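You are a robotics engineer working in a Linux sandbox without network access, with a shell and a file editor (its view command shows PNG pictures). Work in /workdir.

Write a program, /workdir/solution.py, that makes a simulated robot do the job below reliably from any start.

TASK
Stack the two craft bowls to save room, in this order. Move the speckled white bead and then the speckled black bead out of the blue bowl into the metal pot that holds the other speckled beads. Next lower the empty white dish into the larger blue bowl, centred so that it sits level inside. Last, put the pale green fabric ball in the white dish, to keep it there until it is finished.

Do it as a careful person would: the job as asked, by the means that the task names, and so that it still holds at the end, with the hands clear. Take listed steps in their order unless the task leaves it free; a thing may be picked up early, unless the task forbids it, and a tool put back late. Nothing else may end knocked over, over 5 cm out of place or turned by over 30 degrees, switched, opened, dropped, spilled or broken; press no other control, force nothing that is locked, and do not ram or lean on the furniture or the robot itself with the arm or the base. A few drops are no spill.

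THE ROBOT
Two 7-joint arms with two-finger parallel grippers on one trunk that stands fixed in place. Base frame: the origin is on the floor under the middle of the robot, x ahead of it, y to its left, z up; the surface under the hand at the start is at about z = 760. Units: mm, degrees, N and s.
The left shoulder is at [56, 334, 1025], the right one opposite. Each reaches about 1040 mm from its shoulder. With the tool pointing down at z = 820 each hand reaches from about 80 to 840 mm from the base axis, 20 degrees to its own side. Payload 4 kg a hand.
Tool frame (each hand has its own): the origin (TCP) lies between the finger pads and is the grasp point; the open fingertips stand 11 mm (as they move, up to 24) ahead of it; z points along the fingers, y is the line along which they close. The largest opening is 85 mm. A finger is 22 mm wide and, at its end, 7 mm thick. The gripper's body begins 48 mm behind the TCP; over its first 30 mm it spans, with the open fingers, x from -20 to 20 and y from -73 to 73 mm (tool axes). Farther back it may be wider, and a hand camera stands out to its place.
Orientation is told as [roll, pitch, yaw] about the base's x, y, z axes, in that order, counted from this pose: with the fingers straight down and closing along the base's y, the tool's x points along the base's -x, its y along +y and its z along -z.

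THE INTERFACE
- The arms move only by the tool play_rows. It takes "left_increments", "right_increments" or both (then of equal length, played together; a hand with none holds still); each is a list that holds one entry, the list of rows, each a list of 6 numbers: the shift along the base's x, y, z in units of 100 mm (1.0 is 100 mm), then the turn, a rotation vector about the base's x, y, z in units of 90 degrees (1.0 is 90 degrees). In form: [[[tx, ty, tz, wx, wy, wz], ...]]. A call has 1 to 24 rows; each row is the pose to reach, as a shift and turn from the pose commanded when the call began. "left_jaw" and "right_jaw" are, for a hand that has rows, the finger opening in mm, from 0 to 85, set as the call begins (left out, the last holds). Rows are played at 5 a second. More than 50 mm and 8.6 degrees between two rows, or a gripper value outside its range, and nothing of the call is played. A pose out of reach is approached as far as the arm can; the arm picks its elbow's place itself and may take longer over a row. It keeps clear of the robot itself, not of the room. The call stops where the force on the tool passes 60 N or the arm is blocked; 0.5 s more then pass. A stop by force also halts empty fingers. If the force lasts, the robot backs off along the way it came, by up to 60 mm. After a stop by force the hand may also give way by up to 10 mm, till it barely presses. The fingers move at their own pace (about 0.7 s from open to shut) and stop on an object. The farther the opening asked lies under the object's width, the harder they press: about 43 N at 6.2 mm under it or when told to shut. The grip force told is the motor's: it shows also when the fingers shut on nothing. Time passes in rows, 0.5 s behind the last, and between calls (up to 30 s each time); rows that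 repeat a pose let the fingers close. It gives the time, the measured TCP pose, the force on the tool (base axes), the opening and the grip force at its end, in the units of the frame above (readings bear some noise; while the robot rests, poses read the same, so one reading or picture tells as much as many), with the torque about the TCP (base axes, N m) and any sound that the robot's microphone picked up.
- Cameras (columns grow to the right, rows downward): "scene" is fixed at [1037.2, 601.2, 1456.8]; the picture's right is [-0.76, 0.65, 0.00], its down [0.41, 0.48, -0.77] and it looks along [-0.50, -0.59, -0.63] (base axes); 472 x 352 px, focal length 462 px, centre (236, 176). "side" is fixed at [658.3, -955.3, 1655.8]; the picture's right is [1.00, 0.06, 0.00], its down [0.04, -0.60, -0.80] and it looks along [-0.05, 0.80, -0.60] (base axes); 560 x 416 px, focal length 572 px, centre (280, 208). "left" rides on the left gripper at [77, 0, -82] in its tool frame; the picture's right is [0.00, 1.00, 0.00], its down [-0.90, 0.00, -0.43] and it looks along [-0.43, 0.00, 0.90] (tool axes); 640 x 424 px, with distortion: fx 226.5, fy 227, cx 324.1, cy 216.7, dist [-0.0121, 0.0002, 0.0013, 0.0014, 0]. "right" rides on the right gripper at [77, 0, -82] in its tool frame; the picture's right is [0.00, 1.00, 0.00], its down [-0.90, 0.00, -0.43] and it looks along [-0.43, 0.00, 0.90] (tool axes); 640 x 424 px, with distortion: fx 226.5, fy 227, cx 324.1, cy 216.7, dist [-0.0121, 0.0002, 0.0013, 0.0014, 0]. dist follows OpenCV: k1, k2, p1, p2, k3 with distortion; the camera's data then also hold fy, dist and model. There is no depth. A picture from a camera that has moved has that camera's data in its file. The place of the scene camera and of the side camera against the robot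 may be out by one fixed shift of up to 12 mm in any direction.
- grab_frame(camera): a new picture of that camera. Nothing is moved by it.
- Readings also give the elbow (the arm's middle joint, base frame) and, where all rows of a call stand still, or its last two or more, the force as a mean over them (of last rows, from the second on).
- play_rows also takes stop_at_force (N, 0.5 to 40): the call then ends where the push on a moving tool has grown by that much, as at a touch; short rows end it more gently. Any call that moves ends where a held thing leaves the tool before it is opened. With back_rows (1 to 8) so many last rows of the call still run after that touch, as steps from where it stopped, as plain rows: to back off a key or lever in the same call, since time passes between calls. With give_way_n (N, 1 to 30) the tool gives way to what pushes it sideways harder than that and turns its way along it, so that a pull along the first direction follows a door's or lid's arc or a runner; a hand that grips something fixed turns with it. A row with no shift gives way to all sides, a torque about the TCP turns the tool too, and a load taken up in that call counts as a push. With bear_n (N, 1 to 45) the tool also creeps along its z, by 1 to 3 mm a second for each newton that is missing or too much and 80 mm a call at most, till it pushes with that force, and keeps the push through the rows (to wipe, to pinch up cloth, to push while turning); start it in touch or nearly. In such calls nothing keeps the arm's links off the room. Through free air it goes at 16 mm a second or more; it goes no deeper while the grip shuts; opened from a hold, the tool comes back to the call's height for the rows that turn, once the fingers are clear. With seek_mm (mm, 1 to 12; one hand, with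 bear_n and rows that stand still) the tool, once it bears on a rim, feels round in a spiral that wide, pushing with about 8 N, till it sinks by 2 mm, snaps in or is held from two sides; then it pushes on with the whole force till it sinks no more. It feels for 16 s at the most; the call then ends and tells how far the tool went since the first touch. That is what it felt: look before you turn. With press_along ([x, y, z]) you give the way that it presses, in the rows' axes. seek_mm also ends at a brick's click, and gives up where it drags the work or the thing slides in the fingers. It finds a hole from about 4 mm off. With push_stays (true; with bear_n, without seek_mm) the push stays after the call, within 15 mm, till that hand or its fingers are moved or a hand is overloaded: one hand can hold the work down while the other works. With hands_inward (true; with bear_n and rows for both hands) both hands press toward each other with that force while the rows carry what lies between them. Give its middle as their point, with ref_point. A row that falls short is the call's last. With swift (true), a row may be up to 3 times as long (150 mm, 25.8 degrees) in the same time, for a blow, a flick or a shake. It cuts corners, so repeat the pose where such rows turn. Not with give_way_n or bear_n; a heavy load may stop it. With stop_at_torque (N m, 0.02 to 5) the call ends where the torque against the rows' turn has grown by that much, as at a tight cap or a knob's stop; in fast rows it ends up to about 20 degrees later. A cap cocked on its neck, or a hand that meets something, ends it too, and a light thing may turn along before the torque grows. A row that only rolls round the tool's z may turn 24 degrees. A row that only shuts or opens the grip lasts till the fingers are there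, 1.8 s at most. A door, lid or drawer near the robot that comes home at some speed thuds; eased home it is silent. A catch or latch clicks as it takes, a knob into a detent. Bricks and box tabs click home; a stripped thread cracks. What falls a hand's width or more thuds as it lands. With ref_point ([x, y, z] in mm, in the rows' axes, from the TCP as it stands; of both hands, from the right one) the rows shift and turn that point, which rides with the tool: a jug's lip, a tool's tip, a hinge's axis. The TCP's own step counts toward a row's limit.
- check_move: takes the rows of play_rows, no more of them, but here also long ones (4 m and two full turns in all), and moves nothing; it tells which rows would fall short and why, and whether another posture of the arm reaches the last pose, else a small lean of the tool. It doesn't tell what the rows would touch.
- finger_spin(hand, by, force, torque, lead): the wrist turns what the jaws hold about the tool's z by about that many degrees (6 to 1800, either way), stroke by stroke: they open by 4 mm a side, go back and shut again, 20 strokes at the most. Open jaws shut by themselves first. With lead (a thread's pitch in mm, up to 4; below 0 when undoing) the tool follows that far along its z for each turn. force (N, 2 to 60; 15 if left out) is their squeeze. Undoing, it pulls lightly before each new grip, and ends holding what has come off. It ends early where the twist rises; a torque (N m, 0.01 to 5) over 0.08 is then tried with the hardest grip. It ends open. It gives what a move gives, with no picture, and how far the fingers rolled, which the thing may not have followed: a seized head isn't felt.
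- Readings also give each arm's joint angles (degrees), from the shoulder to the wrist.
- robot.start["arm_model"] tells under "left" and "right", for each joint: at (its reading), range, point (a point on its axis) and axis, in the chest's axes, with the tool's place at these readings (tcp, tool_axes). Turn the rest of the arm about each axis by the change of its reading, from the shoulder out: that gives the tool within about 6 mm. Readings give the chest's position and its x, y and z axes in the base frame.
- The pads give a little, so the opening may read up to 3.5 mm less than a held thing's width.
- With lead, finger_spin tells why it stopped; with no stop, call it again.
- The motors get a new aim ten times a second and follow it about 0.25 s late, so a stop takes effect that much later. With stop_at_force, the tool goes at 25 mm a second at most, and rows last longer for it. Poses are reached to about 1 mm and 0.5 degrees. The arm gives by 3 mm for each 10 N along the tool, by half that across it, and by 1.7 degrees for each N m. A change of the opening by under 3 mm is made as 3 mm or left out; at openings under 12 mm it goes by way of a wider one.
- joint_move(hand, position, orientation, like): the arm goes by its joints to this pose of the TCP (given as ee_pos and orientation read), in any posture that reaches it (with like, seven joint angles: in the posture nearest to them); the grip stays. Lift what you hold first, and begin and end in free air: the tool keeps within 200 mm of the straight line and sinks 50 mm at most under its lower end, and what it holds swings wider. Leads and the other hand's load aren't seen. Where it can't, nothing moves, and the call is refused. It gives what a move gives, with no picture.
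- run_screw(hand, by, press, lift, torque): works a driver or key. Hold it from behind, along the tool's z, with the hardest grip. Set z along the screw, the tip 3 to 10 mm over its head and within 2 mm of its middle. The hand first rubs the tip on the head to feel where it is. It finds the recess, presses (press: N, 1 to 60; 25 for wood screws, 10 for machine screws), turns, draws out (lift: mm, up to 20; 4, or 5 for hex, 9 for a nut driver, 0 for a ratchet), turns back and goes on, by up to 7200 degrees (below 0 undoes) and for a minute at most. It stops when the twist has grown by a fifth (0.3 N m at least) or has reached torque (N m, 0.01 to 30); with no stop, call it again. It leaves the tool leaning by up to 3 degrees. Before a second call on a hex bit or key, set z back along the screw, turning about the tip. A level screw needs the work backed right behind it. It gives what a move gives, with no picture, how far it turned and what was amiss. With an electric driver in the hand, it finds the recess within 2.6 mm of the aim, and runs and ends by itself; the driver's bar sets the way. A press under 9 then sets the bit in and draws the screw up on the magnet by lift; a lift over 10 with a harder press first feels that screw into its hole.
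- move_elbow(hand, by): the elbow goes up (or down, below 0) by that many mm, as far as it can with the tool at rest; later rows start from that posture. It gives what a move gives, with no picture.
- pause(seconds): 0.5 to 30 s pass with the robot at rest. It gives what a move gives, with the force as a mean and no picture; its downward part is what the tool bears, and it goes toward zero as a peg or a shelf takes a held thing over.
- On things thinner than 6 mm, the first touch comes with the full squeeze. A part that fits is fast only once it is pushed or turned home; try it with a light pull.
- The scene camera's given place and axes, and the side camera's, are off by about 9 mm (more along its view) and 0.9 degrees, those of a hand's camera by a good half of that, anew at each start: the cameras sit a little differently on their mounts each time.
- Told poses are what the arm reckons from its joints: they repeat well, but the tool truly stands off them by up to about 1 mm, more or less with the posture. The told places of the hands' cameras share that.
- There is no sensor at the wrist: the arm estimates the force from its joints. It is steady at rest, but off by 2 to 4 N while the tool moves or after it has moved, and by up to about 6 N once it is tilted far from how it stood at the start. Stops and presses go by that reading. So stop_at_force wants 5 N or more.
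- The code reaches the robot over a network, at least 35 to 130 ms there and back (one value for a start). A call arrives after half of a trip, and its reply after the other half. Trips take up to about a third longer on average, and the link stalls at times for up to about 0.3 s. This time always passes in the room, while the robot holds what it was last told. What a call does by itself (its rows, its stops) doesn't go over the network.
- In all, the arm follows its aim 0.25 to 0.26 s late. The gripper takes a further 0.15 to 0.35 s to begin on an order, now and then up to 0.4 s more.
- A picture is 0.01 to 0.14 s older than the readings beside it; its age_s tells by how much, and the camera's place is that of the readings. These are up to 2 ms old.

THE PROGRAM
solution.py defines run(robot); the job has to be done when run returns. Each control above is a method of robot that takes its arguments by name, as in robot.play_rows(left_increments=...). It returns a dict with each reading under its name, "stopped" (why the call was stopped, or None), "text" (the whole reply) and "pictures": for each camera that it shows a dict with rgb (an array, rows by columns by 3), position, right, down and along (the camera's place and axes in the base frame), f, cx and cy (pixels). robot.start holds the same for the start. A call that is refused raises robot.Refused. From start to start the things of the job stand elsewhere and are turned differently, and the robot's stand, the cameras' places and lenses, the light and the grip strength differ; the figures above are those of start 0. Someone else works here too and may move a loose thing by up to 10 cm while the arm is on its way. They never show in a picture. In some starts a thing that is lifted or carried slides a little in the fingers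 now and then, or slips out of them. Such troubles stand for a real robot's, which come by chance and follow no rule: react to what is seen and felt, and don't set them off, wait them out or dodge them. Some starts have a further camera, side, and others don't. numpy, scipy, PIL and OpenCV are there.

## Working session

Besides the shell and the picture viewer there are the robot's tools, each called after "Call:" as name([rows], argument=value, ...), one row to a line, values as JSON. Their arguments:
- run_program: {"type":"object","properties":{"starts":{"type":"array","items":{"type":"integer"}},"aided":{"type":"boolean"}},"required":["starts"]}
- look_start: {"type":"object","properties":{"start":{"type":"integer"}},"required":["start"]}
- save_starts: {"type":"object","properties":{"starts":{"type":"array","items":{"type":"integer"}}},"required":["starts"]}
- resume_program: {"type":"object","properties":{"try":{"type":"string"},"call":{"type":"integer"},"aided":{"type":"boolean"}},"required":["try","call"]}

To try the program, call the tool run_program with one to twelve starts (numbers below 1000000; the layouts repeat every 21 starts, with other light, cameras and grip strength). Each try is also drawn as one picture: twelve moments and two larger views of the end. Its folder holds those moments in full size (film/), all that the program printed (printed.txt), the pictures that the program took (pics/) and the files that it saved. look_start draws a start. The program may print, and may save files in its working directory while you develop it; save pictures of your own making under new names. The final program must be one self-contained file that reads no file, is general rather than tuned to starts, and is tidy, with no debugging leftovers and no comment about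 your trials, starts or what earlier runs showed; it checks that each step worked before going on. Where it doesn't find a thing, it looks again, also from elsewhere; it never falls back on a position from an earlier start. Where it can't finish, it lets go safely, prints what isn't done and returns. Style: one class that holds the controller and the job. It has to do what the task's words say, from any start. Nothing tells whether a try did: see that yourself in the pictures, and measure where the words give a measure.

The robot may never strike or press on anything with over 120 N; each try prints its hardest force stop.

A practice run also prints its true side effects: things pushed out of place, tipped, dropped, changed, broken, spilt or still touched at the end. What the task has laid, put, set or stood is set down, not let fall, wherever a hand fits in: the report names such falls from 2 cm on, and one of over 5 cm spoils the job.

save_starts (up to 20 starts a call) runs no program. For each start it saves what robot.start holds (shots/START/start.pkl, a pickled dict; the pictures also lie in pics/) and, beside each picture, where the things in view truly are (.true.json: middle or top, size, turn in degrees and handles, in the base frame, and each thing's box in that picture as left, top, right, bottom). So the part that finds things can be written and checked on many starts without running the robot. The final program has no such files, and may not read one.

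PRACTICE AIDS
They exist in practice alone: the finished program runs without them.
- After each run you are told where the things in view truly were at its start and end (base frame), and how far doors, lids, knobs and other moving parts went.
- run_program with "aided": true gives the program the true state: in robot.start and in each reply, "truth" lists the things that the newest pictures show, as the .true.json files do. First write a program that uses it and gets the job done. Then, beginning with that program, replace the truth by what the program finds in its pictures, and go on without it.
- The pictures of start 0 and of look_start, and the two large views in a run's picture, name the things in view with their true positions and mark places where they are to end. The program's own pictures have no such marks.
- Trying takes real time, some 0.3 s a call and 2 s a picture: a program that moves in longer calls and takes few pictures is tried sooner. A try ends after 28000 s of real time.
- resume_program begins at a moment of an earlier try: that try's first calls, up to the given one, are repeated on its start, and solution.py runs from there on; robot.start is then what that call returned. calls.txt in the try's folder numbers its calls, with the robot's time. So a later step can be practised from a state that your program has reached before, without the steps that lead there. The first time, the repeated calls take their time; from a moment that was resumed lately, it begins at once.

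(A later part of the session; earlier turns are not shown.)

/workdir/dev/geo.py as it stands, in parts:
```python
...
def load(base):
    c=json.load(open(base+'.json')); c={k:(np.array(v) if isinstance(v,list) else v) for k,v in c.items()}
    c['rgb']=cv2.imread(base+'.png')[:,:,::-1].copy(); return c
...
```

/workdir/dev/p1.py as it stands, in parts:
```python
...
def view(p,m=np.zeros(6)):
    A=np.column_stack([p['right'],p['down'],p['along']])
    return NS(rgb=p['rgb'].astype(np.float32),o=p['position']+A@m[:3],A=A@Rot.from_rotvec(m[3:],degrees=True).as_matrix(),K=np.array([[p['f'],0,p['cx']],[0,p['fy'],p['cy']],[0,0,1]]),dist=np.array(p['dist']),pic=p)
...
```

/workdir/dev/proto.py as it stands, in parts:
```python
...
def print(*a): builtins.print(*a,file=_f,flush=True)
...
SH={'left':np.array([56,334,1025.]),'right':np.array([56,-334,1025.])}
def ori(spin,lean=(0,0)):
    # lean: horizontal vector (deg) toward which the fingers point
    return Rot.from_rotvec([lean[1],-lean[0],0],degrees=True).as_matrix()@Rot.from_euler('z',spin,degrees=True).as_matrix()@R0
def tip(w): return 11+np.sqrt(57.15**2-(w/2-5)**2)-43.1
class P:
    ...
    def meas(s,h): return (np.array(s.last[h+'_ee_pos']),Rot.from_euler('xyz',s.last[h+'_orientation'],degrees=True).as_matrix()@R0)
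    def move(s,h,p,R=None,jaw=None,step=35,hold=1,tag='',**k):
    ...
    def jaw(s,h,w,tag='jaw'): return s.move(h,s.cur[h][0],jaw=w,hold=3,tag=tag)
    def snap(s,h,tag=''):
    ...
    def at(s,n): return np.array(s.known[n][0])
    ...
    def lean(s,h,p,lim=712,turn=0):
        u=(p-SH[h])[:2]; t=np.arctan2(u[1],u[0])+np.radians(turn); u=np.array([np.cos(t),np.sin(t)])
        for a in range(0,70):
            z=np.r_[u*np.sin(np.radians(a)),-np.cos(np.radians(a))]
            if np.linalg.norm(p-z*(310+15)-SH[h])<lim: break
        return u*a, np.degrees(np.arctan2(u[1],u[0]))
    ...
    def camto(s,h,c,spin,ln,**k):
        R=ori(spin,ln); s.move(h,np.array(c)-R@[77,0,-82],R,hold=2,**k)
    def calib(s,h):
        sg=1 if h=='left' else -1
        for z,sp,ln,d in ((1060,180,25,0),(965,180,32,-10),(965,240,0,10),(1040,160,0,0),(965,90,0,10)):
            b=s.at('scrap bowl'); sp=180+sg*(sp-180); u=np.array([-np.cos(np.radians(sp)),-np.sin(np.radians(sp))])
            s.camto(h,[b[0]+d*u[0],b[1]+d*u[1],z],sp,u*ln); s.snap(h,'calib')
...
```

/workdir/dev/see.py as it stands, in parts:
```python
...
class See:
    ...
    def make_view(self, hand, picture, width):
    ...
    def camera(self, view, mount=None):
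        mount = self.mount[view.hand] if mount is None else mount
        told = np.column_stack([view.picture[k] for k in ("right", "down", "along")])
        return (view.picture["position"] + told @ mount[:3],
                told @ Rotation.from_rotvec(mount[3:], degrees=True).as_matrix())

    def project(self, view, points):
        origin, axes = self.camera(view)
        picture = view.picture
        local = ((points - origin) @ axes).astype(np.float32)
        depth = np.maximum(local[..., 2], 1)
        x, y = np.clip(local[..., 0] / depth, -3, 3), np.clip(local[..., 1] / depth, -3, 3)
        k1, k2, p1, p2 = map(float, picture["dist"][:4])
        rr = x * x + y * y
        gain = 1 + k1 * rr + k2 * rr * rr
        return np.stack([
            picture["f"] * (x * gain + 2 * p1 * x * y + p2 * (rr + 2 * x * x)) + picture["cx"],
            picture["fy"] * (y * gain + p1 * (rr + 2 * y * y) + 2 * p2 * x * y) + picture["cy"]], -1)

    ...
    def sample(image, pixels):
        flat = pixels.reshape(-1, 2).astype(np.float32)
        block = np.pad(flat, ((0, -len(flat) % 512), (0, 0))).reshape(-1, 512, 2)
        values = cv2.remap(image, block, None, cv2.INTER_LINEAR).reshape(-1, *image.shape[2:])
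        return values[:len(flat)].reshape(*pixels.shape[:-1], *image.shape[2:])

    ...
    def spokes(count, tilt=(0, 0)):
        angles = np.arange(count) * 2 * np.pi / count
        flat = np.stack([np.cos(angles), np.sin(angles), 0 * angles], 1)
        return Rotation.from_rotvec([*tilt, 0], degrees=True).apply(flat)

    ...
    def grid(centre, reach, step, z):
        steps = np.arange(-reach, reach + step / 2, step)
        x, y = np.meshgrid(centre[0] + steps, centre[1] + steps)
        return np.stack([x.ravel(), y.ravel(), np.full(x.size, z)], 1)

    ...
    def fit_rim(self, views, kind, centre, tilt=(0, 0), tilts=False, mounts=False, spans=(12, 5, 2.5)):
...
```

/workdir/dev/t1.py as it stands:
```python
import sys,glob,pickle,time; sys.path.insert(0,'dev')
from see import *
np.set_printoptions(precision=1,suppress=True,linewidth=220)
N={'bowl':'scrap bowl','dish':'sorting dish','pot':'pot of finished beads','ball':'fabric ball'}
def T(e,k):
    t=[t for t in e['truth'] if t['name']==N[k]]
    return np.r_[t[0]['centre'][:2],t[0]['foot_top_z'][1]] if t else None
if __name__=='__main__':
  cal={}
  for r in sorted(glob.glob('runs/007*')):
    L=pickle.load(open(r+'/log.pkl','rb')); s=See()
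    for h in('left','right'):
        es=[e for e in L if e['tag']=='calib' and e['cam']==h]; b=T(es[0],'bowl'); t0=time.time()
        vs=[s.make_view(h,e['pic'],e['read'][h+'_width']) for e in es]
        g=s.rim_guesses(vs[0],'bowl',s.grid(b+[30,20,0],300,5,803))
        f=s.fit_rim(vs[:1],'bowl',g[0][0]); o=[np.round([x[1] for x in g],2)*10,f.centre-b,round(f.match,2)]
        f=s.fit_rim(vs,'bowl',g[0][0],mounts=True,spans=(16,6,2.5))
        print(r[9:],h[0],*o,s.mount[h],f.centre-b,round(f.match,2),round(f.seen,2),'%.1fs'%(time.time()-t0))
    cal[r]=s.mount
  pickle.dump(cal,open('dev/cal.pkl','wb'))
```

```bash
cd /workdir; python - <<'E'
s=open('dev/see.py').read()
s=s.replace('''        depth = np.maximum(local[..., 2], 1)
        x, y = np.clip(local[..., 0] / depth, -3, 3), np.clip(local[..., 1] / depth, -3, 3)
''','''        depth = np.maximum(local[..., 2], 1e-6)
        x, y = np.clip(local[..., 0] / depth, -3, 3), np.clip(local[..., 1] / depth, -3, 3)
''')
s+='''
    def outline(self, view, centres, radii, count):
        origin, axes = self.camera(view)
        sight = centres - origin
        across = np.cross(sight, axes[:, 1])
        plane = np.stack([across, np.cross(sight, across)], 1)
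        plane /= np.linalg.norm(plane, axis=2, keepdims=True)
        offsets = np.concatenate([self.spokes(count)[:, :2] * r for r in radii])
        return self.project(view, centres[:, None] + offsets @ plane)

    def roundness(self, view, centres, radius):
        pixels = self.outline(view, centres, [radius], 28)
        along = (np.roll(pixels, 1, 1) - np.roll(pixels, -1, 1)) @ np.array([1, 1j])
        grain = self.sample(view.grain, pixels) @ np.array([1, 1j])
        seen = self.sample(view.free, pixels)
        agree = -(grain * np.exp(-2j * np.angle(along))).real
        return (agree * seen).sum(1) / np.maximum(seen.sum(1), 21)

    def shades(self, view, centres, radii):
        colour = self.sample(view.log, self.outline(view, centres, radii, 12))
        red, green, blue = np.moveaxis(colour, -1, 0)
        return np.stack([colour.mean(-1), blue - red, green - (red + blue) / 2], -1)
'''
open('dev/see.py','w').write(s)
E
cat > dev/t3.py <<'E'
import sys; sys.path.insert(0,'dev')
from t1 import *
cal=pickle.load(open('dev/cal.pkl','rb'))
rows=[]; tiles=[]
for r in sorted(glob.glob('runs/007*')):
    L=pickle.load(open(r+'/log.pkl','rb')); s=See(); s.mount={k:v.copy() for k,v in cal[r].items()}
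    b=T(L[0],'bowl')
    for i,e in enumerate(L):
        if e['tag'] not in('calib','bowl','prebead','ballfar','preball','done'): continue
        h=e['cam']; v=s.make_view(h,e['pic'],e['read'][h+'_width'])
        for t in e['truth']:
            c=np.array(t['centre'])
            if t['name']=='fabric ball' and e['tag'] in('ballfar','preball','done'): k='ball';Rs=(14,15,16,17,18)
            elif t['name']=='finished fabric bead' and np.linalg.norm((c-b)[:2])<40 and h=='left': k='white' if c[1]>b[1] else 'black';Rs=(11.5,12,12.5,13,13.5)
            else: continue
            g=s.grid(c,4,.5,c[2]); sc=np.array([s.roundness(v,g,R) for R in Rs]); j=sc[2].argmax(); p=g[j:j+1]
            sh=s.shades(v,p,np.array([.25,.5,.75])*Rs[2])[0]; ou=s.shades(v,p,np.array([1.3,1.6])*Rs[2])[0]
            rows.append(dict(k=k,tag=e['tag'],sc=sc.max(1),err=(p[0]-c)[:2],med=np.median(sh,0),sd=sh.std(0),rel=np.median(sh,0)-np.median(ou,0),glob=np.median(sh,0)[0]-np.median(v.log.mean(-1)[v.free>0])))
np.set_printoptions(precision=2)
for k,tags in(('white',('calib','bowl','prebead')),('black',('calib','bowl','prebead')),('ball',('ballfar',)),('ball',('preball',)),('ball',('done',))):
    x=[q for q in rows if q['k']==k and q['tag'] in tags]; print(k,tags,len(x))
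    for n in('sc','err','med','sd','rel','glob'): print('   ',n,*np.percentile([q[n] for q in x],[0,50,100],axis=0))
E
python dev/t3.py
```

```text
white ('calib', 'bowl', 'prebead') 70
    sc [0.45 0.47 0.49 0.51 0.48] [0.75 0.79 0.81 0.81 0.75] [0.91 0.93 0.93 0.91 0.88]
    err [-1.5 -4. ] [ 0.5  -0.75] [1.5 2. ]
    med [ 4.47 -0.09 -0.01] [ 5.17 -0.01 -0.  ] [5.56 0.13 0.03]
    sd [0.16 0.04 0.03] [0.26 0.09 0.06] [0.39 0.19 0.14]
    rel [ 0.54 -0.37 -0.07] [ 0.89 -0.32 -0.06] [ 1.02 -0.21 -0.03]
    glob 0.08201074600219727 0.49923157691955566 0.6324033737182617
black ('calib', 'bowl', 'prebead') 90
    sc [0.38 0.42 0.44 0.43 0.42] [0.53 0.53 0.56 0.62 0.67] [0.69 0.65 0.66 0.74 0.79]
    err [-4. -4.] [ 0.  -0.5] [4. 4.]
    med [ 3.52 -0.14 -0.07] [ 4.23  0.11 -0.05] [ 4.61  0.31 -0.02]
    sd [0.35 0.14 0.03] [0.48 0.28 0.06] [0.61 0.36 0.11]
    rel [-0.58 -0.39 -0.13] [ 0.29 -0.16 -0.11] [ 0.73 -0.02 -0.08]
    glob -1.038956642150879 -0.45539283752441406 -0.21558666229248047
ball ('ballfar',) 20
    sc [0.3  0.39 0.34 0.35 0.33] [0.47 0.48 0.51 0.63 0.63] [0.57 0.6  0.65 0.74 0.74]
    err [ 0.  -3.5] [ 1.5 -0.5] [4.  3.5]
    med [ 4.5  -0.33  0.14] [ 4.98 -0.23  0.18] [ 5.33 -0.18  0.21]
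    sd [0.18 0.04 0.03] [0.3  0.05 0.04] [0.42 0.06 0.04]
    rel [-0.56 -0.15  0.18] [-0.09 -0.11  0.2 ] [ 0.22 -0.07  0.22]
    glob -0.034012794494628906 0.5289974212646484 0.7315740585327148
ball ('preball',) 20
    sc [0.29 0.3  0.3  0.28 0.24] [0.42 0.47 0.48 0.53 0.49] [0.64 0.61 0.6  0.75 0.73]
    err [ 0.5 -3. ] [1.5  1.75] [3. 4.]
    med [ 4.61 -0.35  0.16] [ 4.98 -0.24  0.19] [ 5.26 -0.19  0.23]
    sd [0.24 0.04 0.04] [0.32 0.06 0.05] [0.41 0.07 0.06]
    rel [-0.39 -0.21  0.2 ] [-0.1  -0.15  0.21] [ 0.11 -0.11  0.23]
    glob 0.22536611557006836 0.5056982040405273 0.6733908653259277
ball ('done',) 10
    sc [0.35 0.35 0.38 0.58 0.56] [0.46 0.42 0.46 0.66 0.69] [0.55 0.63 0.65 0.69 0.8 ]
    err [-0.5 -2. ] [1.75 0.75] [3.5 3. ]
    med [ 4.23 -0.32  0.16] [ 4.66 -0.16  0.19] [ 4.86 -0.08  0.22]
    sd [0.14 0.05 0.04] [0.22 0.06 0.04] [0.29 0.07 0.05]
    rel [-0.27 -0.19  0.15] [ 0.1  -0.13  0.18] [ 0.45 -0.1   0.19]
    glob -0.25800609588623047 -0.04919743537902832 0.08396339416503906
```

```bash
cd /workdir; cat > dev/t4.py <<'E'
import sys; sys.path.insert(0,'dev')
from t1 import *
cal=pickle.load(open('dev/cal.pkl','rb'))
rows=[]
for r in sorted(glob.glob('runs/007*'))[:10]:
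    L=pickle.load(open(r+'/log.pkl','rb')); s=See(); s.mount={k:v.copy() for k,v in cal[r].items()}
    b=T(L[0],'bowl'); tiles=[]
    for i,k in((8,'white'),(8,'black'),(16,'black'),(41,'ball'),(44,'ball'),(22,'pot')):
        e=L[i]; h=e['cam']; v=s.make_view(h,e['pic'],e['read'][h+'_width'])
        bs=sorted([np.array(t['centre']) for t in e['truth'] if t['name']=='finished fabric bead' and np.linalg.norm((t['centre']-b)[:2])<40],key=lambda q:q[1])
        c={'white':lambda:bs[-1],'black':lambda:bs[0],'ball':lambda:T(e,'ball')-[0,0,15],'pot':lambda:T(e,'pot')-[0,0,35]}[k]()
        w=55 if k=='pot' else 36
        g=s.grid(c,w,2*w/149,c[2]); n=int(round(len(g)**.5)); im=s.sample(v.rgb,s.project(v,g)).reshape(n,n,3)[:150,:150]
        im=np.clip(im*(2 if k=='pot' else 1.2),0,255).astype(np.uint8)[:,:,::-1].transpose(1,0,2)[::-1,::-1].copy()
        im[74:76,74:76]=(0,0,255); tiles.append(im)
    rows.append(np.vstack(tiles))
cv2.imwrite('dev/m1.png',np.hstack(rows))
E
python dev/t4.py
```

```text
(no output)
```

View /workdir/dev/m1.png

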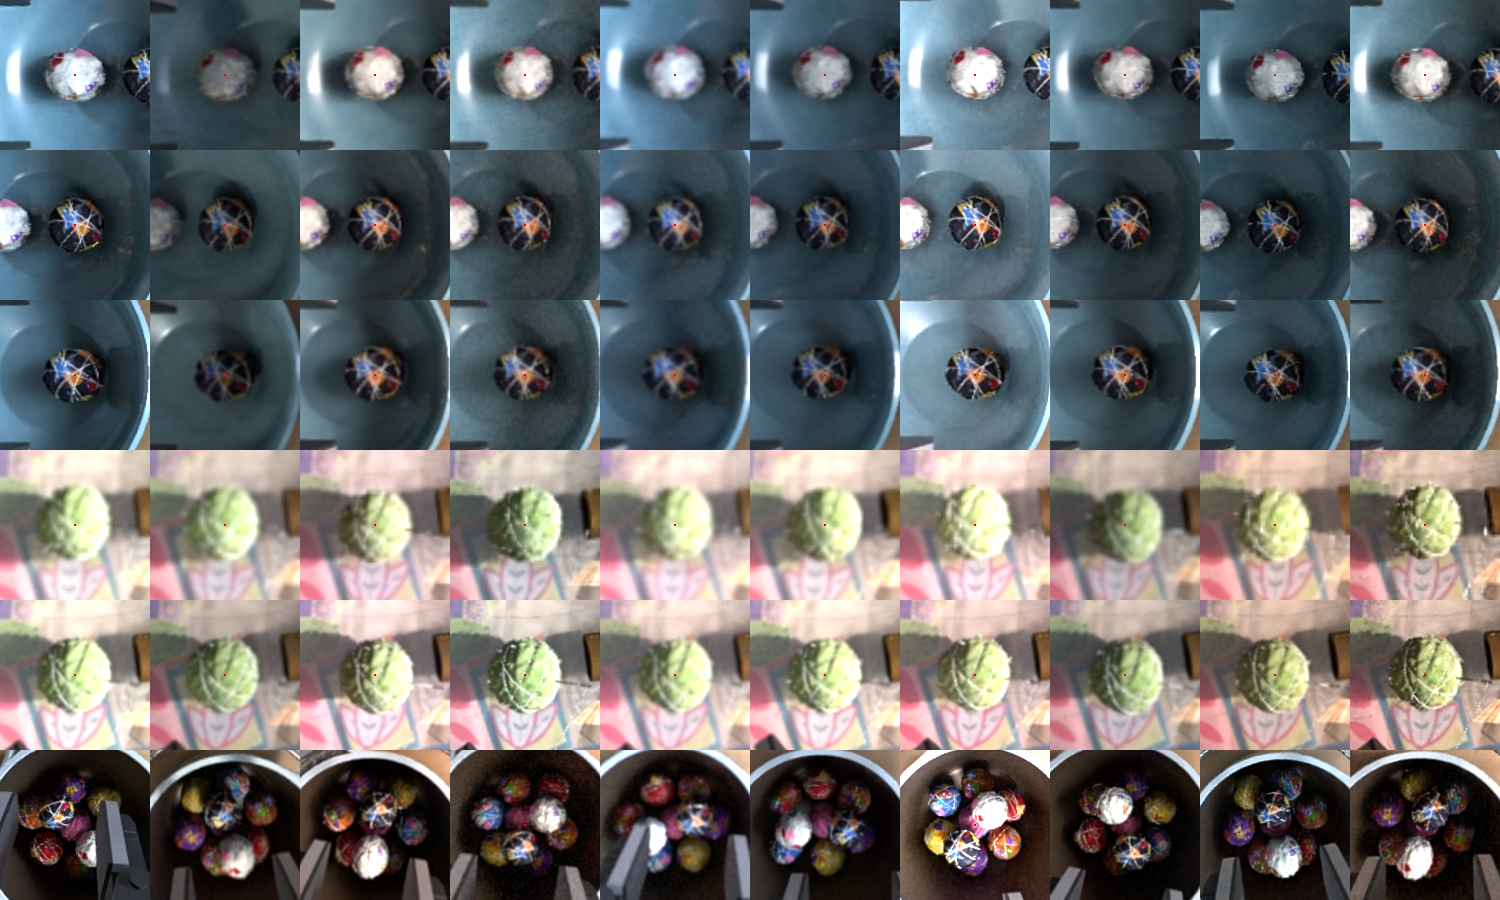

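```bash
cd /workdir; cp solution.py dev/sol_aided_backup.py; cat > dev/exp2.py <<'E'
def scatter(robot):
    s=P(robot); h='right'; rng=np.random.default_rng(int(abs(robot.start['left_ee_pos'][0]*10)))
    try:
        for hh,y in (('right',-330),('left',330)):
            s.last=s.r.joint_move(hand=hh,position=[400,y,1080],orientation=[0,0,180],like=[0,10,0,85,0,85,0]); s.cur[hh]=s.meas(hh)
        s.move('left',[300,520,1080])
        s.camto(h,[700,-100,1130],180,(25,0),jaw=85); s.snap(h,'survey'); s.calib(h)
        b=s.at('scrap bowl'); a0=s.at('fabric ball')
        pos={'ball':a0,'white':b*[1,1,0]+[0,18,780],'black':b*[1,1,0]+[0,-18,780]}
        spots=[(0,60),(-5,110),(-60,50),(45,25),(-85,-80),(-80,-10),(-115,250),(-50,300),(-230,30),(-60,170),(50,160),(-20,230),(-130,120),(-260,-60)]
        def carry(k,to):
            w=34 if k=='ball' else 26; a=pos[k]
            ln,az=s.lean(h,a+[0,0,40],turn=30 if k=='ball' else 0); R=ori(180+az,ln)
            if np.linalg.norm((a-b)[:2])<40: R=ori(270)
            off=-R[:,2]*(tip(w)-6)
            s.move(h,np.r_[a[:2],870]+off,R,jaw=w+18); s.move(h,a+off+[0,0,25]); s.move(h,a+off,stop_at_force=8); s.jaw(h,w-11)
            s.move(h,np.r_[a[:2],860]+off)
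            ln,az=s.lean(h,to+[0,0,60]); R=ori(180+az,ln); off=-R[:,2]*(tip(w)-6)
            s.move(h,np.r_[to[:2],860]+off,R); s.move(h,to+off+[0,0,20]); s.move(h,to+off+[0,0,3],stop_at_force=8); s.jaw(h,w+14); s.move(h,np.r_[to[:2],870]+off); pos[k]=to
        def views(c,tag):
            for dx,z in((-60,1040),(0,1000),(-40,960)):
                cam=np.r_[c[0]+dx,c[1],z]
                for l in range(20,60,2):
                    u=(cam-SH[h])[:2]; az=np.arctan2(u[1],u[0]); u=np.array([np.cos(az),np.sin(az)]); R=ori(180+np.degrees(az),u*l)
                    if np.linalg.norm(cam-R@[77,0,-82]-R[:,2]*325-SH[h])<712: break
                s.camto(h,cam,180+np.degrees(az),u*l,jaw=85); s.snap(h,tag)
            for k in pos:
                c=[np.array(t['centre']) for t in s.truth if t['name']==('fabric ball' if k=='ball' else 'finished fabric bead') and np.linalg.norm(t['centre']-pos[k])<25]
                if c: pos[k]=c[0]
            for e in s.log[-3:]: e['pos']=dict(pos)
        for it in range(3):
            for k in ('white','black','ball'):
                while True:
                    o=spots[rng.integers(len(spots))]; to=np.r_[a0[:2]+o,(779 if k!='ball' else 781)-(6 if o[0]<-200 else 0)]
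                    if min(np.linalg.norm((to-p)[:2]) for p in pos.values())>62 and np.linalg.norm((to-b)[:2])>110 and ('sorting dish' not in s.known or np.linalg.norm((to-s.at('sorting dish'))[:2])>100): break
                carry(k,to); views(to,k)
    finally:
        pickle.dump(s.log,open('log.pkl','wb'))
def run(robot): scatter(robot)
E
cat dev/proto.py dev/exp2.py > solution.py
```

```text
(no output)
```

Call:
run_program(starts=[1,2,3,6,7,12], aided=true)

```text
start 1: the program ran to its end; ended at 234 s after 159 calls; force stops 0; side effects: none; picture: runs/008_start1/film.png
truly, at the start (base frame, mm): finished fabric bead middle [520.0, 68.0, 780.0], turned -90.0 degrees; pot of finished beads middle [676.0, 374.0, 790.0], turned -176.0 degrees; finished fabric bead middle [520.0, 32.0, 780.0], turned -90.0 degrees; sorting dish middle [483.0, 406.0, 776.0], turned 100.0 degrees; scrap bowl middle [520.0, 50.0, 782.0], turned -90.0 degrees; fabric ball middle [805.0, -170.0, 781.0], turned -90.0 degrees; bail of the pot of finished beads middle [626.0, 371.0, 822.0], turned to -0.0 degrees (shut 0.0, open 165.0); finished fabric bead middle [650.0, 363.0, 777.0], turned 84.0 degrees; finished fabric bead middle [653.0, 391.0, 777.0], turned 84.0 degrees; finished fabric bead middle [673.0, 346.0, 777.0], turned 84.0 degrees; finished fabric bead middle [676.0, 374.0, 777.0], turned 84.0 degrees; finished fabric bead middle [679.0, 402.0, 777.0], turned 84.0 degrees; finished fabric bead middle [699.0, 357.0, 777.0], turned 84.0 degrees; finished fabric bead middle [702.0, 385.0, 777.0], turned 84.0 degrees
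truly, at the end (base frame, mm): finished fabric bead middle [800.0, -53.0, 778.0], turned -169.0 degrees; pot of finished beads middle [676.0, 374.0, 790.0], turned -176.0 degrees; finished fabric bead middle [722.0, -256.0, 778.0], turned -174.0 degrees; sorting dish middle [483.0, 406.0, 776.0], turned 100.0 degrees; scrap bowl middle [520.0, 50.0, 782.0], turned -90.0 degrees; fabric ball middle [841.0, -139.0, 781.0], turned -175.0 degrees; threaded needle middle [833.0, -138.0, 787.0], turned -2.0 degrees; stray fabric scrap middle [784.0, -209.0, 766.0], its own corners [[778.0, -195.0, 766.0], [777.0, -217.0, 766.0], [789.0, -218.0, 766.0], [790.0, -207.0, 766.0]], 100% lying open; leather thimble middle [816.0, -225.0, 772.0], turned -82.0 degrees; frosted craft mat middle [835.0, -100.0, 765.0], turned -90.0 degrees; stray fabric scrap middle [860.0, -124.0, 766.0], its own corners [[849.0, -119.0, 766.0], [846.0, -125.0, 766.0], [878.0, -130.0, 766.0], [867.0, -121.0, 766.0]], 100% lying open; fabric scrap middle [852.0, -237.0, 766.0], its own corners [[849.0, -230.0, 766.0], [848.0, -242.0, 766.0], [857.0, -240.0, 766.0], [857.0, -240.0, 766.0]], 100% lying open; fabric scrap middle [857.0, -236.0, 766.0], its own corners [[853.0, -233.0, 766.0], [856.0, -240.0, 766.0], [862.0, -239.0, 767.0], [859.0, -234.0, 766.0]], 100% lying open; stray fabric scrap middle [883.0, -191.0, 766.0], its own corners [[877.0, -190.0, 766.0], [882.0, -196.0, 766.0], [889.0, -193.0, 767.0], [886.0, -184.0, 766.0]], 100% lying open; fabric scrap middle [862.0, -235.0, 766.0], its own corners [[862.0, -231.0, 766.0], [858.0, -236.0, 766.0], [863.0, -242.0, 766.0], [866.0, -230.0, 766.0]], 100% lying open; stray fabric scrap middle [890.0, -188.0, 766.0], its own corners [[885.0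, -184.0, 766.0], [887.0, -194.0, 766.0], [895.0, -192.0, 766.0], [892.0, -182.0, 766.0]], 100% lying open
truly, parts that move: bail of the pot of finished beads turns from 0 (shut) to 165 (open) degrees: -0 at the start, -0 to -0 on the way, -0 at the end; bail of the small aluminium pot turns from 0 (shut) to 165 (open) degrees: -0 at the start, -0 to -0 on the way, -0 at the end
MOVED ball fabric ball ([805.0, -170.0, 781.0], 0, [766.0, 796.0]) ([662.0, -55.0, 779.0], 35, [753.0, 806.0])
MOVED ball fabric ball ([662.0, -55.0, 779.0], 35, [753.0, 806.0]) ([877.0, -14.0, 781.0], 33, [758.0, 805.0])
MOVED ball fabric ball ([877.0, -14.0, 781.0], 33, [758.0, 805.0]) ([841.0, -139.0, 781.0], 0, [766.0, 796.0])

start 2: the program ran to its end; ended at 242 s after 159 calls; force stops 0; side effects: none; picture: runs/008_start2/film.png
truly, at the start (base frame, mm): finished fabric bead middle [570.0, 18.0, 780.0], turned -90.0 degrees; pot of finished beads middle [898.0, 193.0, 790.0], turned 155.0 degrees; finished fabric bead middle [570.0, -18.0, 780.0], turned -90.0 degrees; sorting dish middle [553.0, 171.0, 776.0], turned 172.0 degrees; scrap bowl middle [570.0, 0.0, 782.0], turned -90.0 degrees; fabric ball middle [855.0, -220.0, 781.0], turned -90.0 degrees; stray fabric scrap middle [834.0, -259.0, 766.0], its own corners [[828.0, -245.0, 766.0], [827.0, -267.0, 766.0], [839.0, -268.0, 766.0], [840.0, -257.0, 766.0]], 100% lying open
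truly, at the end (base frame, mm): finished fabric bead middle [781.0, -224.0, 778.0], turned 168.0 degrees; pot of finished beads middle [898.0, 193.0, 790.0], turned 155.0 degrees; finished fabric bead middle [633.0, -182.0, 772.0], turned 180.0 degrees; sorting dish middle [553.0, 171.0, 776.0], turned 172.0 degrees; scrap bowl middle [570.0, 0.0, 782.0], turned -90.0 degrees; fabric ball middle [600.0, -273.0, 777.0], turned 157.0 degrees; stray fabric scrap middle [834.0, -259.0, 766.0], its own corners [[828.0, -245.0, 766.0], [827.0, -267.0, 766.0], [839.0, -268.0, 766.0], [840.0, -257.0, 766.0]], 100% lying open; leather thimble middle [866.0, -276.0, 772.0], turned -82.0 degrees; frosted craft mat middle [884.0, -150.0, 765.0], turned -90.0 degrees; sewing box lid middle [841.0, -531.0, 813.0], turned to -0.0 degrees (shut 0.0, open 93.0); sewing box middle [842.0, -531.0, 785.0], turned -91.0 degrees; stray fabric scrap middle [910.0, -174.0, 766.0], its own corners [[899.0, -169.0, 766.0], [896.0, -175.0, 766.0], [928.0, -180.0, 766.0], [917.0, -171.0, 766.0]], 100% lying open
truly, parts that move: bail of the pot of finished beads turns from 0 (shut) to 165 (open) degrees: -0 at the start, -0 to -0 on the way, -0 at the end; bail of the small aluminium pot turns from 0 (shut) to 165 (open) degrees: -0 at the start, -0 to -0 on the way, -0 at the end; sewing box lid turns from 0 (shut) to 93 (open) degrees: -0 at the start, -0 to -0 on the way, -0 at the end
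MOVED ball fabric ball ([855.0, -220.0, 781.0], 0, [766.0, 796.0]) ([779.0, -234.0, 781.0], 33, [758.0, 805.0])
MOVED ball fabric ball ([772.0, -228.0, 781.0], 0, [766.0, 796.0]) ([912.0, -56.0, 781.0], 0, [766.0, 796.0])
MOVED ball fabric ball ([912.0, -56.0, 781.0], 0, [766.0, 796.0]) ([600.0, -273.0, 777.0], 70, [750.0, 803.0])

start 3: the program ran to its end; ended at 238 s after 159 calls; force stops 0; side effects: none; picture: runs/008_start3/film.png
truly, at the start (base frame, mm): finished fabric bead middle [570.0, 18.0, 780.0], turned -90.0 degrees; pot of finished beads middle [840.0, 260.0, 790.0], turned -170.0 degrees; finished fabric bead middle [570.0, -18.0, 780.0], turned -90.0 degrees; sorting dish middle [500.0, 156.0, 776.0], turned -141.0 degrees; scrap bowl middle [570.0, 0.0, 782.0], turned -90.0 degrees; fabric ball middle [855.0, -220.0, 781.0], turned -90.0 degrees
truly, at the end (base frame, mm): finished fabric bead middle [841.0, -119.0, 778.0], turned 172.0 degrees; pot of finished beads middle [840.0, 260.0, 790.0], turned -170.0 degrees; finished fabric bead middle [725.0, -92.0, 777.0], turned -171.0 degrees; sorting dish middle [500.0, 156.0, 776.0], turned -141.0 degrees; scrap bowl middle [570.0, 0.0, 782.0], turned -90.0 degrees; fabric ball middle [596.0, -275.0, 775.0], turned 161.0 degrees; stray fabric scrap middle [834.0, -259.0, 766.0], its own corners [[828.0, -245.0, 766.0], [827.0, -267.0, 766.0], [839.0, -268.0, 766.0], [840.0, -257.0, 766.0]], 100% lying open; leather thimble middle [866.0, -276.0, 772.0], turned -82.0 degrees; fabric scrap middle [880.0, -326.0, 766.0], its own corners [[877.0, -321.0, 766.0], [875.0, -331.0, 766.0], [882.0, -334.0, 766.0], [885.0, -320.0, 767.0]], 100% lying open; fabric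 scrap middle [895.0, -324.0, 766.0], its own corners [[886.0, -319.0, 767.0], [884.0, -328.0, 766.0], [903.0, -329.0, 766.0], [909.0, -320.0, 766.0]], 100% lying open; fabric scrap middle [899.0, -316.0, 766.0], its own corners [[890.0, -311.0, 766.0], [887.0, -321.0, 766.0], [910.0, -322.0, 766.0], [910.0, -311.0, 766.0]], 100% lying open; frosted craft mat middle [885.0, -150.0, 765.0], turned -90.0 degrees; fabric scrap middle [912.0, -302.0, 766.0], its own corners [[909.0, -290.0, 766.0], [908.0, -312.0, 766.0], [912.0, -312.0, 766.0], [920.0, -294.0, 767.0]], 100% lying open; sewing box lid middle [841.0, -531.0, 813.0], turned to -0.0 degrees (shut 0.0, open 93.0); fabric scrap middle [919.0, -287.0, 766.0], its own corners [[916.0, -280.0, 766.0], [912.0, -291.0, 766.0], [920.0, -294.0, 766.0], [927.0, -283.0, 766.0]], 100% lying open; sewing box middle [842.0, -531.0, 785.0], turned -91.0 degrees
truly, parts that move: bail of the pot of finished beads turns from 0 (shut) to 165 (open) degrees: -0 at the start, -0 to -0 on the way, -0 at the end; sewing box lid turns from 0 (shut) to 93 (open) degrees: -0 at the start, -0 to -0 on the way, -0 at the end
MOVED ball fabric ball ([855.0, -220.0, 781.0], 0, [766.0, 796.0]) ([725.0, 24.0, 779.0], 36, [752.0, 806.0])
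MOVED ball fabric ball ([725.0, 24.0, 779.0], 36, [752.0, 806.0]) ([767.0, -301.0, 781.0], 35, [754.0, 807.0])
MOVED ball fabric ball ([767.0, -301.0, 781.0], 35, [754.0, 807.0]) ([596.0, -275.0, 775.0], 35, [749.0, 802.0])

start 6: the program ran to its end; ended at 232 s after 159 calls; force stops 0; side effects: none; picture: runs/008_start6/film.png
truly, at the start (base frame, mm): finished fabric bead middle [570.0, 68.0, 780.0], turned -90.0 degrees; pot of finished beads middle [710.0, 390.0, 790.0], turned 95.0 degrees; finished fabric bead middle [570.0, 32.0, 780.0], turned -90.0 degrees; sorting dish middle [562.0, 409.0, 776.0], turned 91.0 degrees; scrap bowl middle [570.0, 50.0, 782.0], turned -90.0 degrees; fabric ball middle [855.0, -170.0, 781.0], turned -90.0 degrees; bail of the pot of finished beads middle [705.0, 440.0, 822.0], turned to -0.0 degrees (shut 0.0, open 165.0); finished fabric bead middle [682.0, 392.0, 777.0], turned -5.0 degrees; finished fabric bead middle [694.0, 366.0, 777.0], turned -5.0 degrees; finished fabric bead middle [710.0, 390.0, 777.0], turned -5.0 degrees; finished fabric bead middle [698.0, 416.0, 777.0], turned -5.0 degrees; finished fabric bead middle [722.0, 364.0, 777.0], turned -5.0 degrees; finished fabric bead middle [726.0, 413.0, 777.0], turned -5.0 degrees; finished fabric bead middle [739.0, 387.0, 777.0], turned -5.0 degrees
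truly, at the end (base frame, mm): finished fabric bead middle [789.0, -9.0, 778.0], turned -168.0 degrees; pot of finished beads middle [710.0, 390.0, 790.0], turned 95.0 degrees; finished fabric bead middle [775.0, -185.0, 778.0], turned -166.0 degrees; sorting dish middle [562.0, 409.0, 776.0], turned 91.0 degrees; scrap bowl middle [570.0, 50.0, 782.0], turned -90.0 degrees; fabric ball middle [809.0, 133.0, 781.0], turned -162.0 degrees; threaded needle middle [799.0, 135.0, 784.0], turned 10.0 degrees; glass-headed pin middle [952.0, 66.0, 808.0], turned 4.0 degrees; pincushion middle [975.0, 68.0, 788.0], turned -90.0 degrees; finished fabric bead middle [722.0, 364.0, 777.0], turned -5.0 degrees; frosted craft mat middle [884.0, -100.0, 765.0], turned -90.0 degrees; finished fabric bead middle [694.0, 366.0, 777.0], turned -5.0 degrees; finished fabric bead middle [739.0, 387.0, 777.0], turned -5.0 degrees; finished fabric bead middle [710.0, 390.0, 777.0], turned -5.0 degrees; finished fabric bead middle [682.0, 392.0, 777.0], turned -5.0 degrees; thread spool middle [957.0, -82.0, 791.0], turned 134.0 degrees
truly, parts that move: bail of the pot of finished beads turns from 0 (shut) to 165 (open) degrees: -0 at the start, -0 to -0 on the way, -0 at the end; bail of the small aluminium pot turns from 0 (shut) to 165 (open) degrees: -0 at the start, -0 to -0 on the way, -0 at the end; sewing box lid turns from 0 (shut) to 93 (open) degrees: -0 at the start, -0 to -0 on the way, -0 at the end
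MOVED ball fabric ball ([855.0, -170.0, 781.0], 0, [766.0, 796.0]) ([789.0, 4.0, 781.0], 21, [759.0, 804.0])
MOVED ball fabric ball ([789.0, 4.0, 781.0], 21, [759.0, 804.0]) ([832.0, 57.0, 781.0], 35, [754.0, 807.0])
MOVED ball fabric ball ([832.0, 57.0, 781.0], 35, [754.0, 807.0]) ([809.0, 133.0, 781.0], 42, [756.0, 806.0])

start 7: the program ran to its end; ended at 241 s after 159 calls; force stops 0; side effects: none; picture: runs/008_start7/film.png
truly, at the start (base frame, mm): finished fabric bead middle [520.0, -32.0, 780.0], turned -90.0 degrees; pot of finished beads middle [780.0, 172.0, 790.0], turned -88.0 degrees; finished fabric bead middle [520.0, -68.0, 780.0], turned -90.0 degrees; sorting dish middle [526.0, 326.0, 776.0], turned -147.0 degrees; scrap bowl middle [520.0, -50.0, 782.0], turned -90.0 degrees; fabric ball middle [805.0, -269.0, 781.0], turned -90.0 degrees
truly, at the end (base frame, mm): finished fabric bead middle [685.0, -12.0, 778.0], turned -163.0 degrees; pot of finished beads middle [780.0, 172.0, 790.0], turned -88.0 degrees; finished fabric bead middle [549.0, -321.0, 772.0], turned 164.0 degrees; sorting dish middle [526.0, 326.0, 776.0], turned -147.0 degrees; scrap bowl middle [520.0, -50.0, 782.0], turned -90.0 degrees; fabric ball middle [747.0, -210.0, 781.0], turned -174.0 degrees; threaded needle middle [738.0, -208.0, 783.0], turned -3.0 degrees; stray fabric scrap middle [784.0, -309.0, 766.0], its own corners [[778.0, -295.0, 766.0], [777.0, -317.0, 766.0], [789.0, -318.0, 766.0], [790.0, -307.0, 766.0]], 100% lying open; frosted craft mat middle [835.0, -199.0, 765.0], turned -90.0 degrees; leather thimble middle [816.0, -325.0, 772.0], turned -82.0 degrees; stray fabric scrap middle [860.0, -224.0,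 766.0], its own corners [[849.0, -219.0, 766.0], [846.0, -225.0, 766.0], [878.0, -230.0, 766.0], [867.0, -220.0, 766.0]], 100% lying open; fabric scrap middle [852.0, -337.0, 766.0], its own corners [[849.0, -330.0, 766.0], [848.0, -342.0, 766.0], [858.0, -340.0, 766.0], [858.0, -340.0, 766.0]], 100% lying open; fabric scrap middle [831.0, -369.0, 766.0], its own corners [[827.0, -368.0, 766.0], [827.0, -372.0, 766.0], [836.0, -369.0, 766.0], [832.0, -365.0, 766.0]], 100% lying open; fabric scrap middle [838.0, -364.0, 766.0], its own corners [[835.0, -360.0, 766.0], [835.0, -369.0, 766.0], [840.0, -368.0, 766.0], [842.0, -359.0, 766.0]], 100% lying open; fabric scrap middle [857.0, -336.0, 766.0], its own corners [[853.0, -333.0, 766.0], [856.0, -340.0, 766.0], [862.0, -339.0, 767.0], [859.0, -334.0, 766.0]], 100% lying open; fabric scrap middle [830.0, -376.0, 766.0], its own corners [[827.0, -371.0, 766.0], [825.0, -381.0, 766.0], [832.0, -384.0, 766.0], [835.0, -370.0, 767.0]], 100% lying open
truly, parts that move: bail of the pot of finished beads turns from 0 (shut) to 165 (open) degrees: -0 at the start, -0 to -0 on the way, -0 at the end; sewing box lid turns from 0 (shut) to 93 (open) degrees: -0 at the start, -0 to -0 on the way, -0 at the end
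MOVED ball fabric ball ([805.0, -269.0, 781.0], 0, [766.0, 796.0]) ([858.0, -108.0, 781.0], 0, [766.0, 796.0])
MOVED ball fabric ball ([858.0, -108.0, 781.0], 0, [766.0, 796.0]) ([662.0, -157.0, 780.0], 31, [757.0, 802.0])
MOVED ball fabric ball ([662.0, -157.0, 780.0], 31, [757.0, 802.0]) ([747.0, -210.0, 781.0], 35, [754.0, 807.0])

start 12: the program ran to its end; ended at 238 s after 159 calls; force stops 0; side effects: none; picture: runs/008_start12/film.png
truly, at the start (base frame, mm): finished fabric bead middle [570.0, 18.0, 780.0], turned -90.0 degrees; pot of finished beads middle [641.0, 419.0, 790.0], turned 29.0 degrees; finished fabric bead middle [570.0, -18.0, 780.0], turned -90.0 degrees; sorting dish middle [468.0, 346.0, 776.0], turned 32.0 degrees; scrap bowl middle [570.0, 0.0, 782.0], turned -90.0 degrees; fabric ball middle [855.0, -220.0, 781.0], turned -90.0 degrees; finished fabric bead middle [622.0, 397.0, 777.0], turned -71.0 degrees; finished fabric bead middle [613.0, 424.0, 777.0], turned -71.0 degrees; finished fabric bead middle [650.0, 392.0, 777.0], turned -71.0 degrees; finished fabric bead middle [641.0, 419.0, 777.0], turned -71.0 degrees; bail of the pot of finished beads middle [685.0, 443.0, 822.0], turned to -0.0 degrees (shut 0.0, open 165.0); finished fabric bead middle [632.0, 446.0, 777.0], turned -71.0 degrees; finished fabric bead middle [669.0, 413.0, 777.0], turned -71.0 degrees; finished fabric bead middle [660.0, 440.0, 777.0], turned -71.0 degrees
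truly, at the end (base frame, mm): finished fabric bead middle [618.0, -184.0, 772.0], turned -159.0 degrees; pot of finished beads middle [641.0, 419.0, 790.0], turned 29.0 degrees; finished fabric bead middle [791.0, -164.0, 778.0], turned -155.0 degrees; sorting dish middle [468.0, 346.0, 776.0], turned 32.0 degrees; scrap bowl middle [570.0, 0.0, 782.0], turned -90.0 degrees; fabric ball middle [709.0, -103.0, 780.0], turned 175.0 degrees; stray fabric scrap middle [834.0, -259.0, 766.0], its own corners [[828.0, -245.0, 766.0], [827.0, -267.0, 766.0], [839.0, -268.0, 766.0], [840.0, -257.0, 766.0]], 100% lying open; frosted craft mat middle [884.0, -150.0, 765.0], turned -90.0 degrees; leather thimble middle [866.0, -276.0, 772.0], turned -82.0 degrees; stray fabric scrap middle [910.0, -174.0, 766.0], its own corners [[899.0, -169.0, 766.0], [896.0, -175.0, 766.0], [928.0, -180.0, 766.0], [917.0, -171.0, 766.0]], 100% lying open; thread spool middle [957.0, -132.0, 791.0], turned 134.0 degrees; fabric scrap middle [902.0, -287.0, 766.0], its own corners [[899.0, -280.0, 766.0], [898.0, -292.0, 766.0], [908.0, -290.0, 766.0], [908.0, -290.0, 766.0]], 100% lying open; fabric scrap middle [907.0, -286.0, 766.0], its own corners [[903.0, -283.0, 766.0], [906.0, -290.0, 766.0], [912.0, -289.0, 767.0], [909.0, -284.0, 766.0]], 100% lying open; fabric scrap middle [912.0, -285.0, 766.0], its own corners [[912.0, -280.0, 766.0], [908.0, -286.0, 766.0], [913.0, -292.0, 766.0], [916.0, -280.0, 766.0]], 100% lying open; fabric scrap middle [919.0, -287.0, 766.0], its own corners [[916.0, -280.0, 766.0], [912.0, -291.0, 766.0], [920.0, -294.0, 766.0], [927.0, -283.0, 766.0]], 100% lying open; fabric scrap middle [912.0, -302.0, 766.0], its own corners [[909.0, -290.0, 766.0],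 [908.0, -312.0, 766.0], [912.0, -312.0, 766.0], [920.0, -294.0, 767.0]], 100% lying open
truly, parts that move: bail of the pot of finished beads turns from 0 (shut) to 165 (open) degrees: -0 at the start, -0 to -0 on the way, -0 at the end; bail of the small aluminium pot turns from 0 (shut) to 165 (open) degrees: -0 at the start, -0 to -0 on the way, -0 at the end; sewing box lid turns from 0 (shut) to 93 (open) degrees: -0 at the start, -0 to -0 on the way, -0 at the end
MOVED ball fabric ball ([855.0, -220.0, 781.0], 0, [766.0, 796.0]) ([905.0, -65.0, 781.0], 31, [759.0, 803.0])
MOVED ball fabric ball ([905.0, -65.0, 781.0], 31, [759.0, 803.0]) ([839.0, 12.0, 781.0], 0, [766.0, 796.0])
MOVED ball fabric ball ([839.0, 12.0, 781.0], 0, [766.0, 796.0]) ([709.0, -103.0, 780.0], 31, [757.0, 802.0])
```

```bash
cd /workdir; cat > dev/t5.py <<'E'
import sys; sys.path.insert(0,'dev')
from t1 import *
cal=pickle.load(open('dev/cal.pkl','rb'))
sets=[]
for r in sorted(glob.glob('runs/008*')):
    L=pickle.load(open(r+'/log.pkl','rb')); s=See()
    es=[e for e in L if e['tag']=='calib']; b=T(es[0],'bowl')
    vs=[s.make_view('right',e['pic'],85) for e in es]; f=s.fit_rim(vs,'bowl',b,mounts=True,spans=(16,6,2.5)); cal[r]=s.mount
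    L=L[6:]
    for i in range(0,len(L),3):
        e=L[i]; k=e['tag']; pos={}
        for kk,p in e['pos'].items():
            c=[np.array(t['centre']) for ee in L[i:i+3] for t in ee['truth'] if t['name']==('fabric ball' if kk=='ball' else 'finished fabric bead') and np.linalg.norm(t['centre']-p)<(100 if kk=='ball' else 30)]
            if c: pos[kk]=c[0]
        sets.append(dict(r=r,k=k,pos=pos,pics=[x['pic'] for x in L[i:i+3]],mount=s.mount['right'].copy(),w=[85]*3))
for r in sorted(glob.glob('runs/007*')):
    L=pickle.load(open(r+'/log.pkl','rb')); b=T(L[0],'bowl')
    def add(k,ii,pos): sets.append(dict(r=r,k=k,pos=pos,pics=[L[i]['pic'] for i in ii],mount=cal[r][L[ii[0]]['cam']],w=[L[i]['read'][L[i]['cam']+'_width'] for i in ii]))
    def inb(i): return sorted([np.array(t['centre']) for t in L[i]['truth'] if t['name']=='finished fabric bead' and np.linalg.norm((t['centre']-b)[:2])<40],key=lambda q:q[1])
    add('white',(5,3,7),dict(white=inb(7)[-1],black=inb(7)[0])); add('black',(5,3,7),dict(white=inb(7)[-1],black=inb(7)[0])); add('black',(15,16,16),dict(black=inb(15)[0]))
    add('ball',(41,42,43),dict(ball=T(L[41],'ball')-[0,0,15]))
pickle.dump(cal,open('dev/cal.pkl','wb')); pickle.dump(sets,open('dev/sets.pkl','wb'))
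tiles={k:[] for k in('white','black','ball')}
for q in sets[:54]:
    s=See(); s.mount['right']=q['mount']; v=s.make_view('right',q['pics'][1],85); c=q['pos'][q['k']]
    g=s.grid(c,40,80/149,c[2]); n=int(round(len(g)**.5)); im=s.sample(v.rgb,s.project(v,g)).reshape(n,n,3)[:150,:150]
    im=np.clip(im*1.2,0,255).astype(np.uint8)[:,:,::-1].transpose(1,0,2)[::-1,::-1].copy(); tiles[q['k']].append(im)
al=sum(tiles.values(),[])
cv2.imwrite('dev/m1.png',np.vstack([np.hstack(al[i:i+9]) for i in range(0,54,9)]))
E
python dev/t5.py
```

```text
(no output)
```

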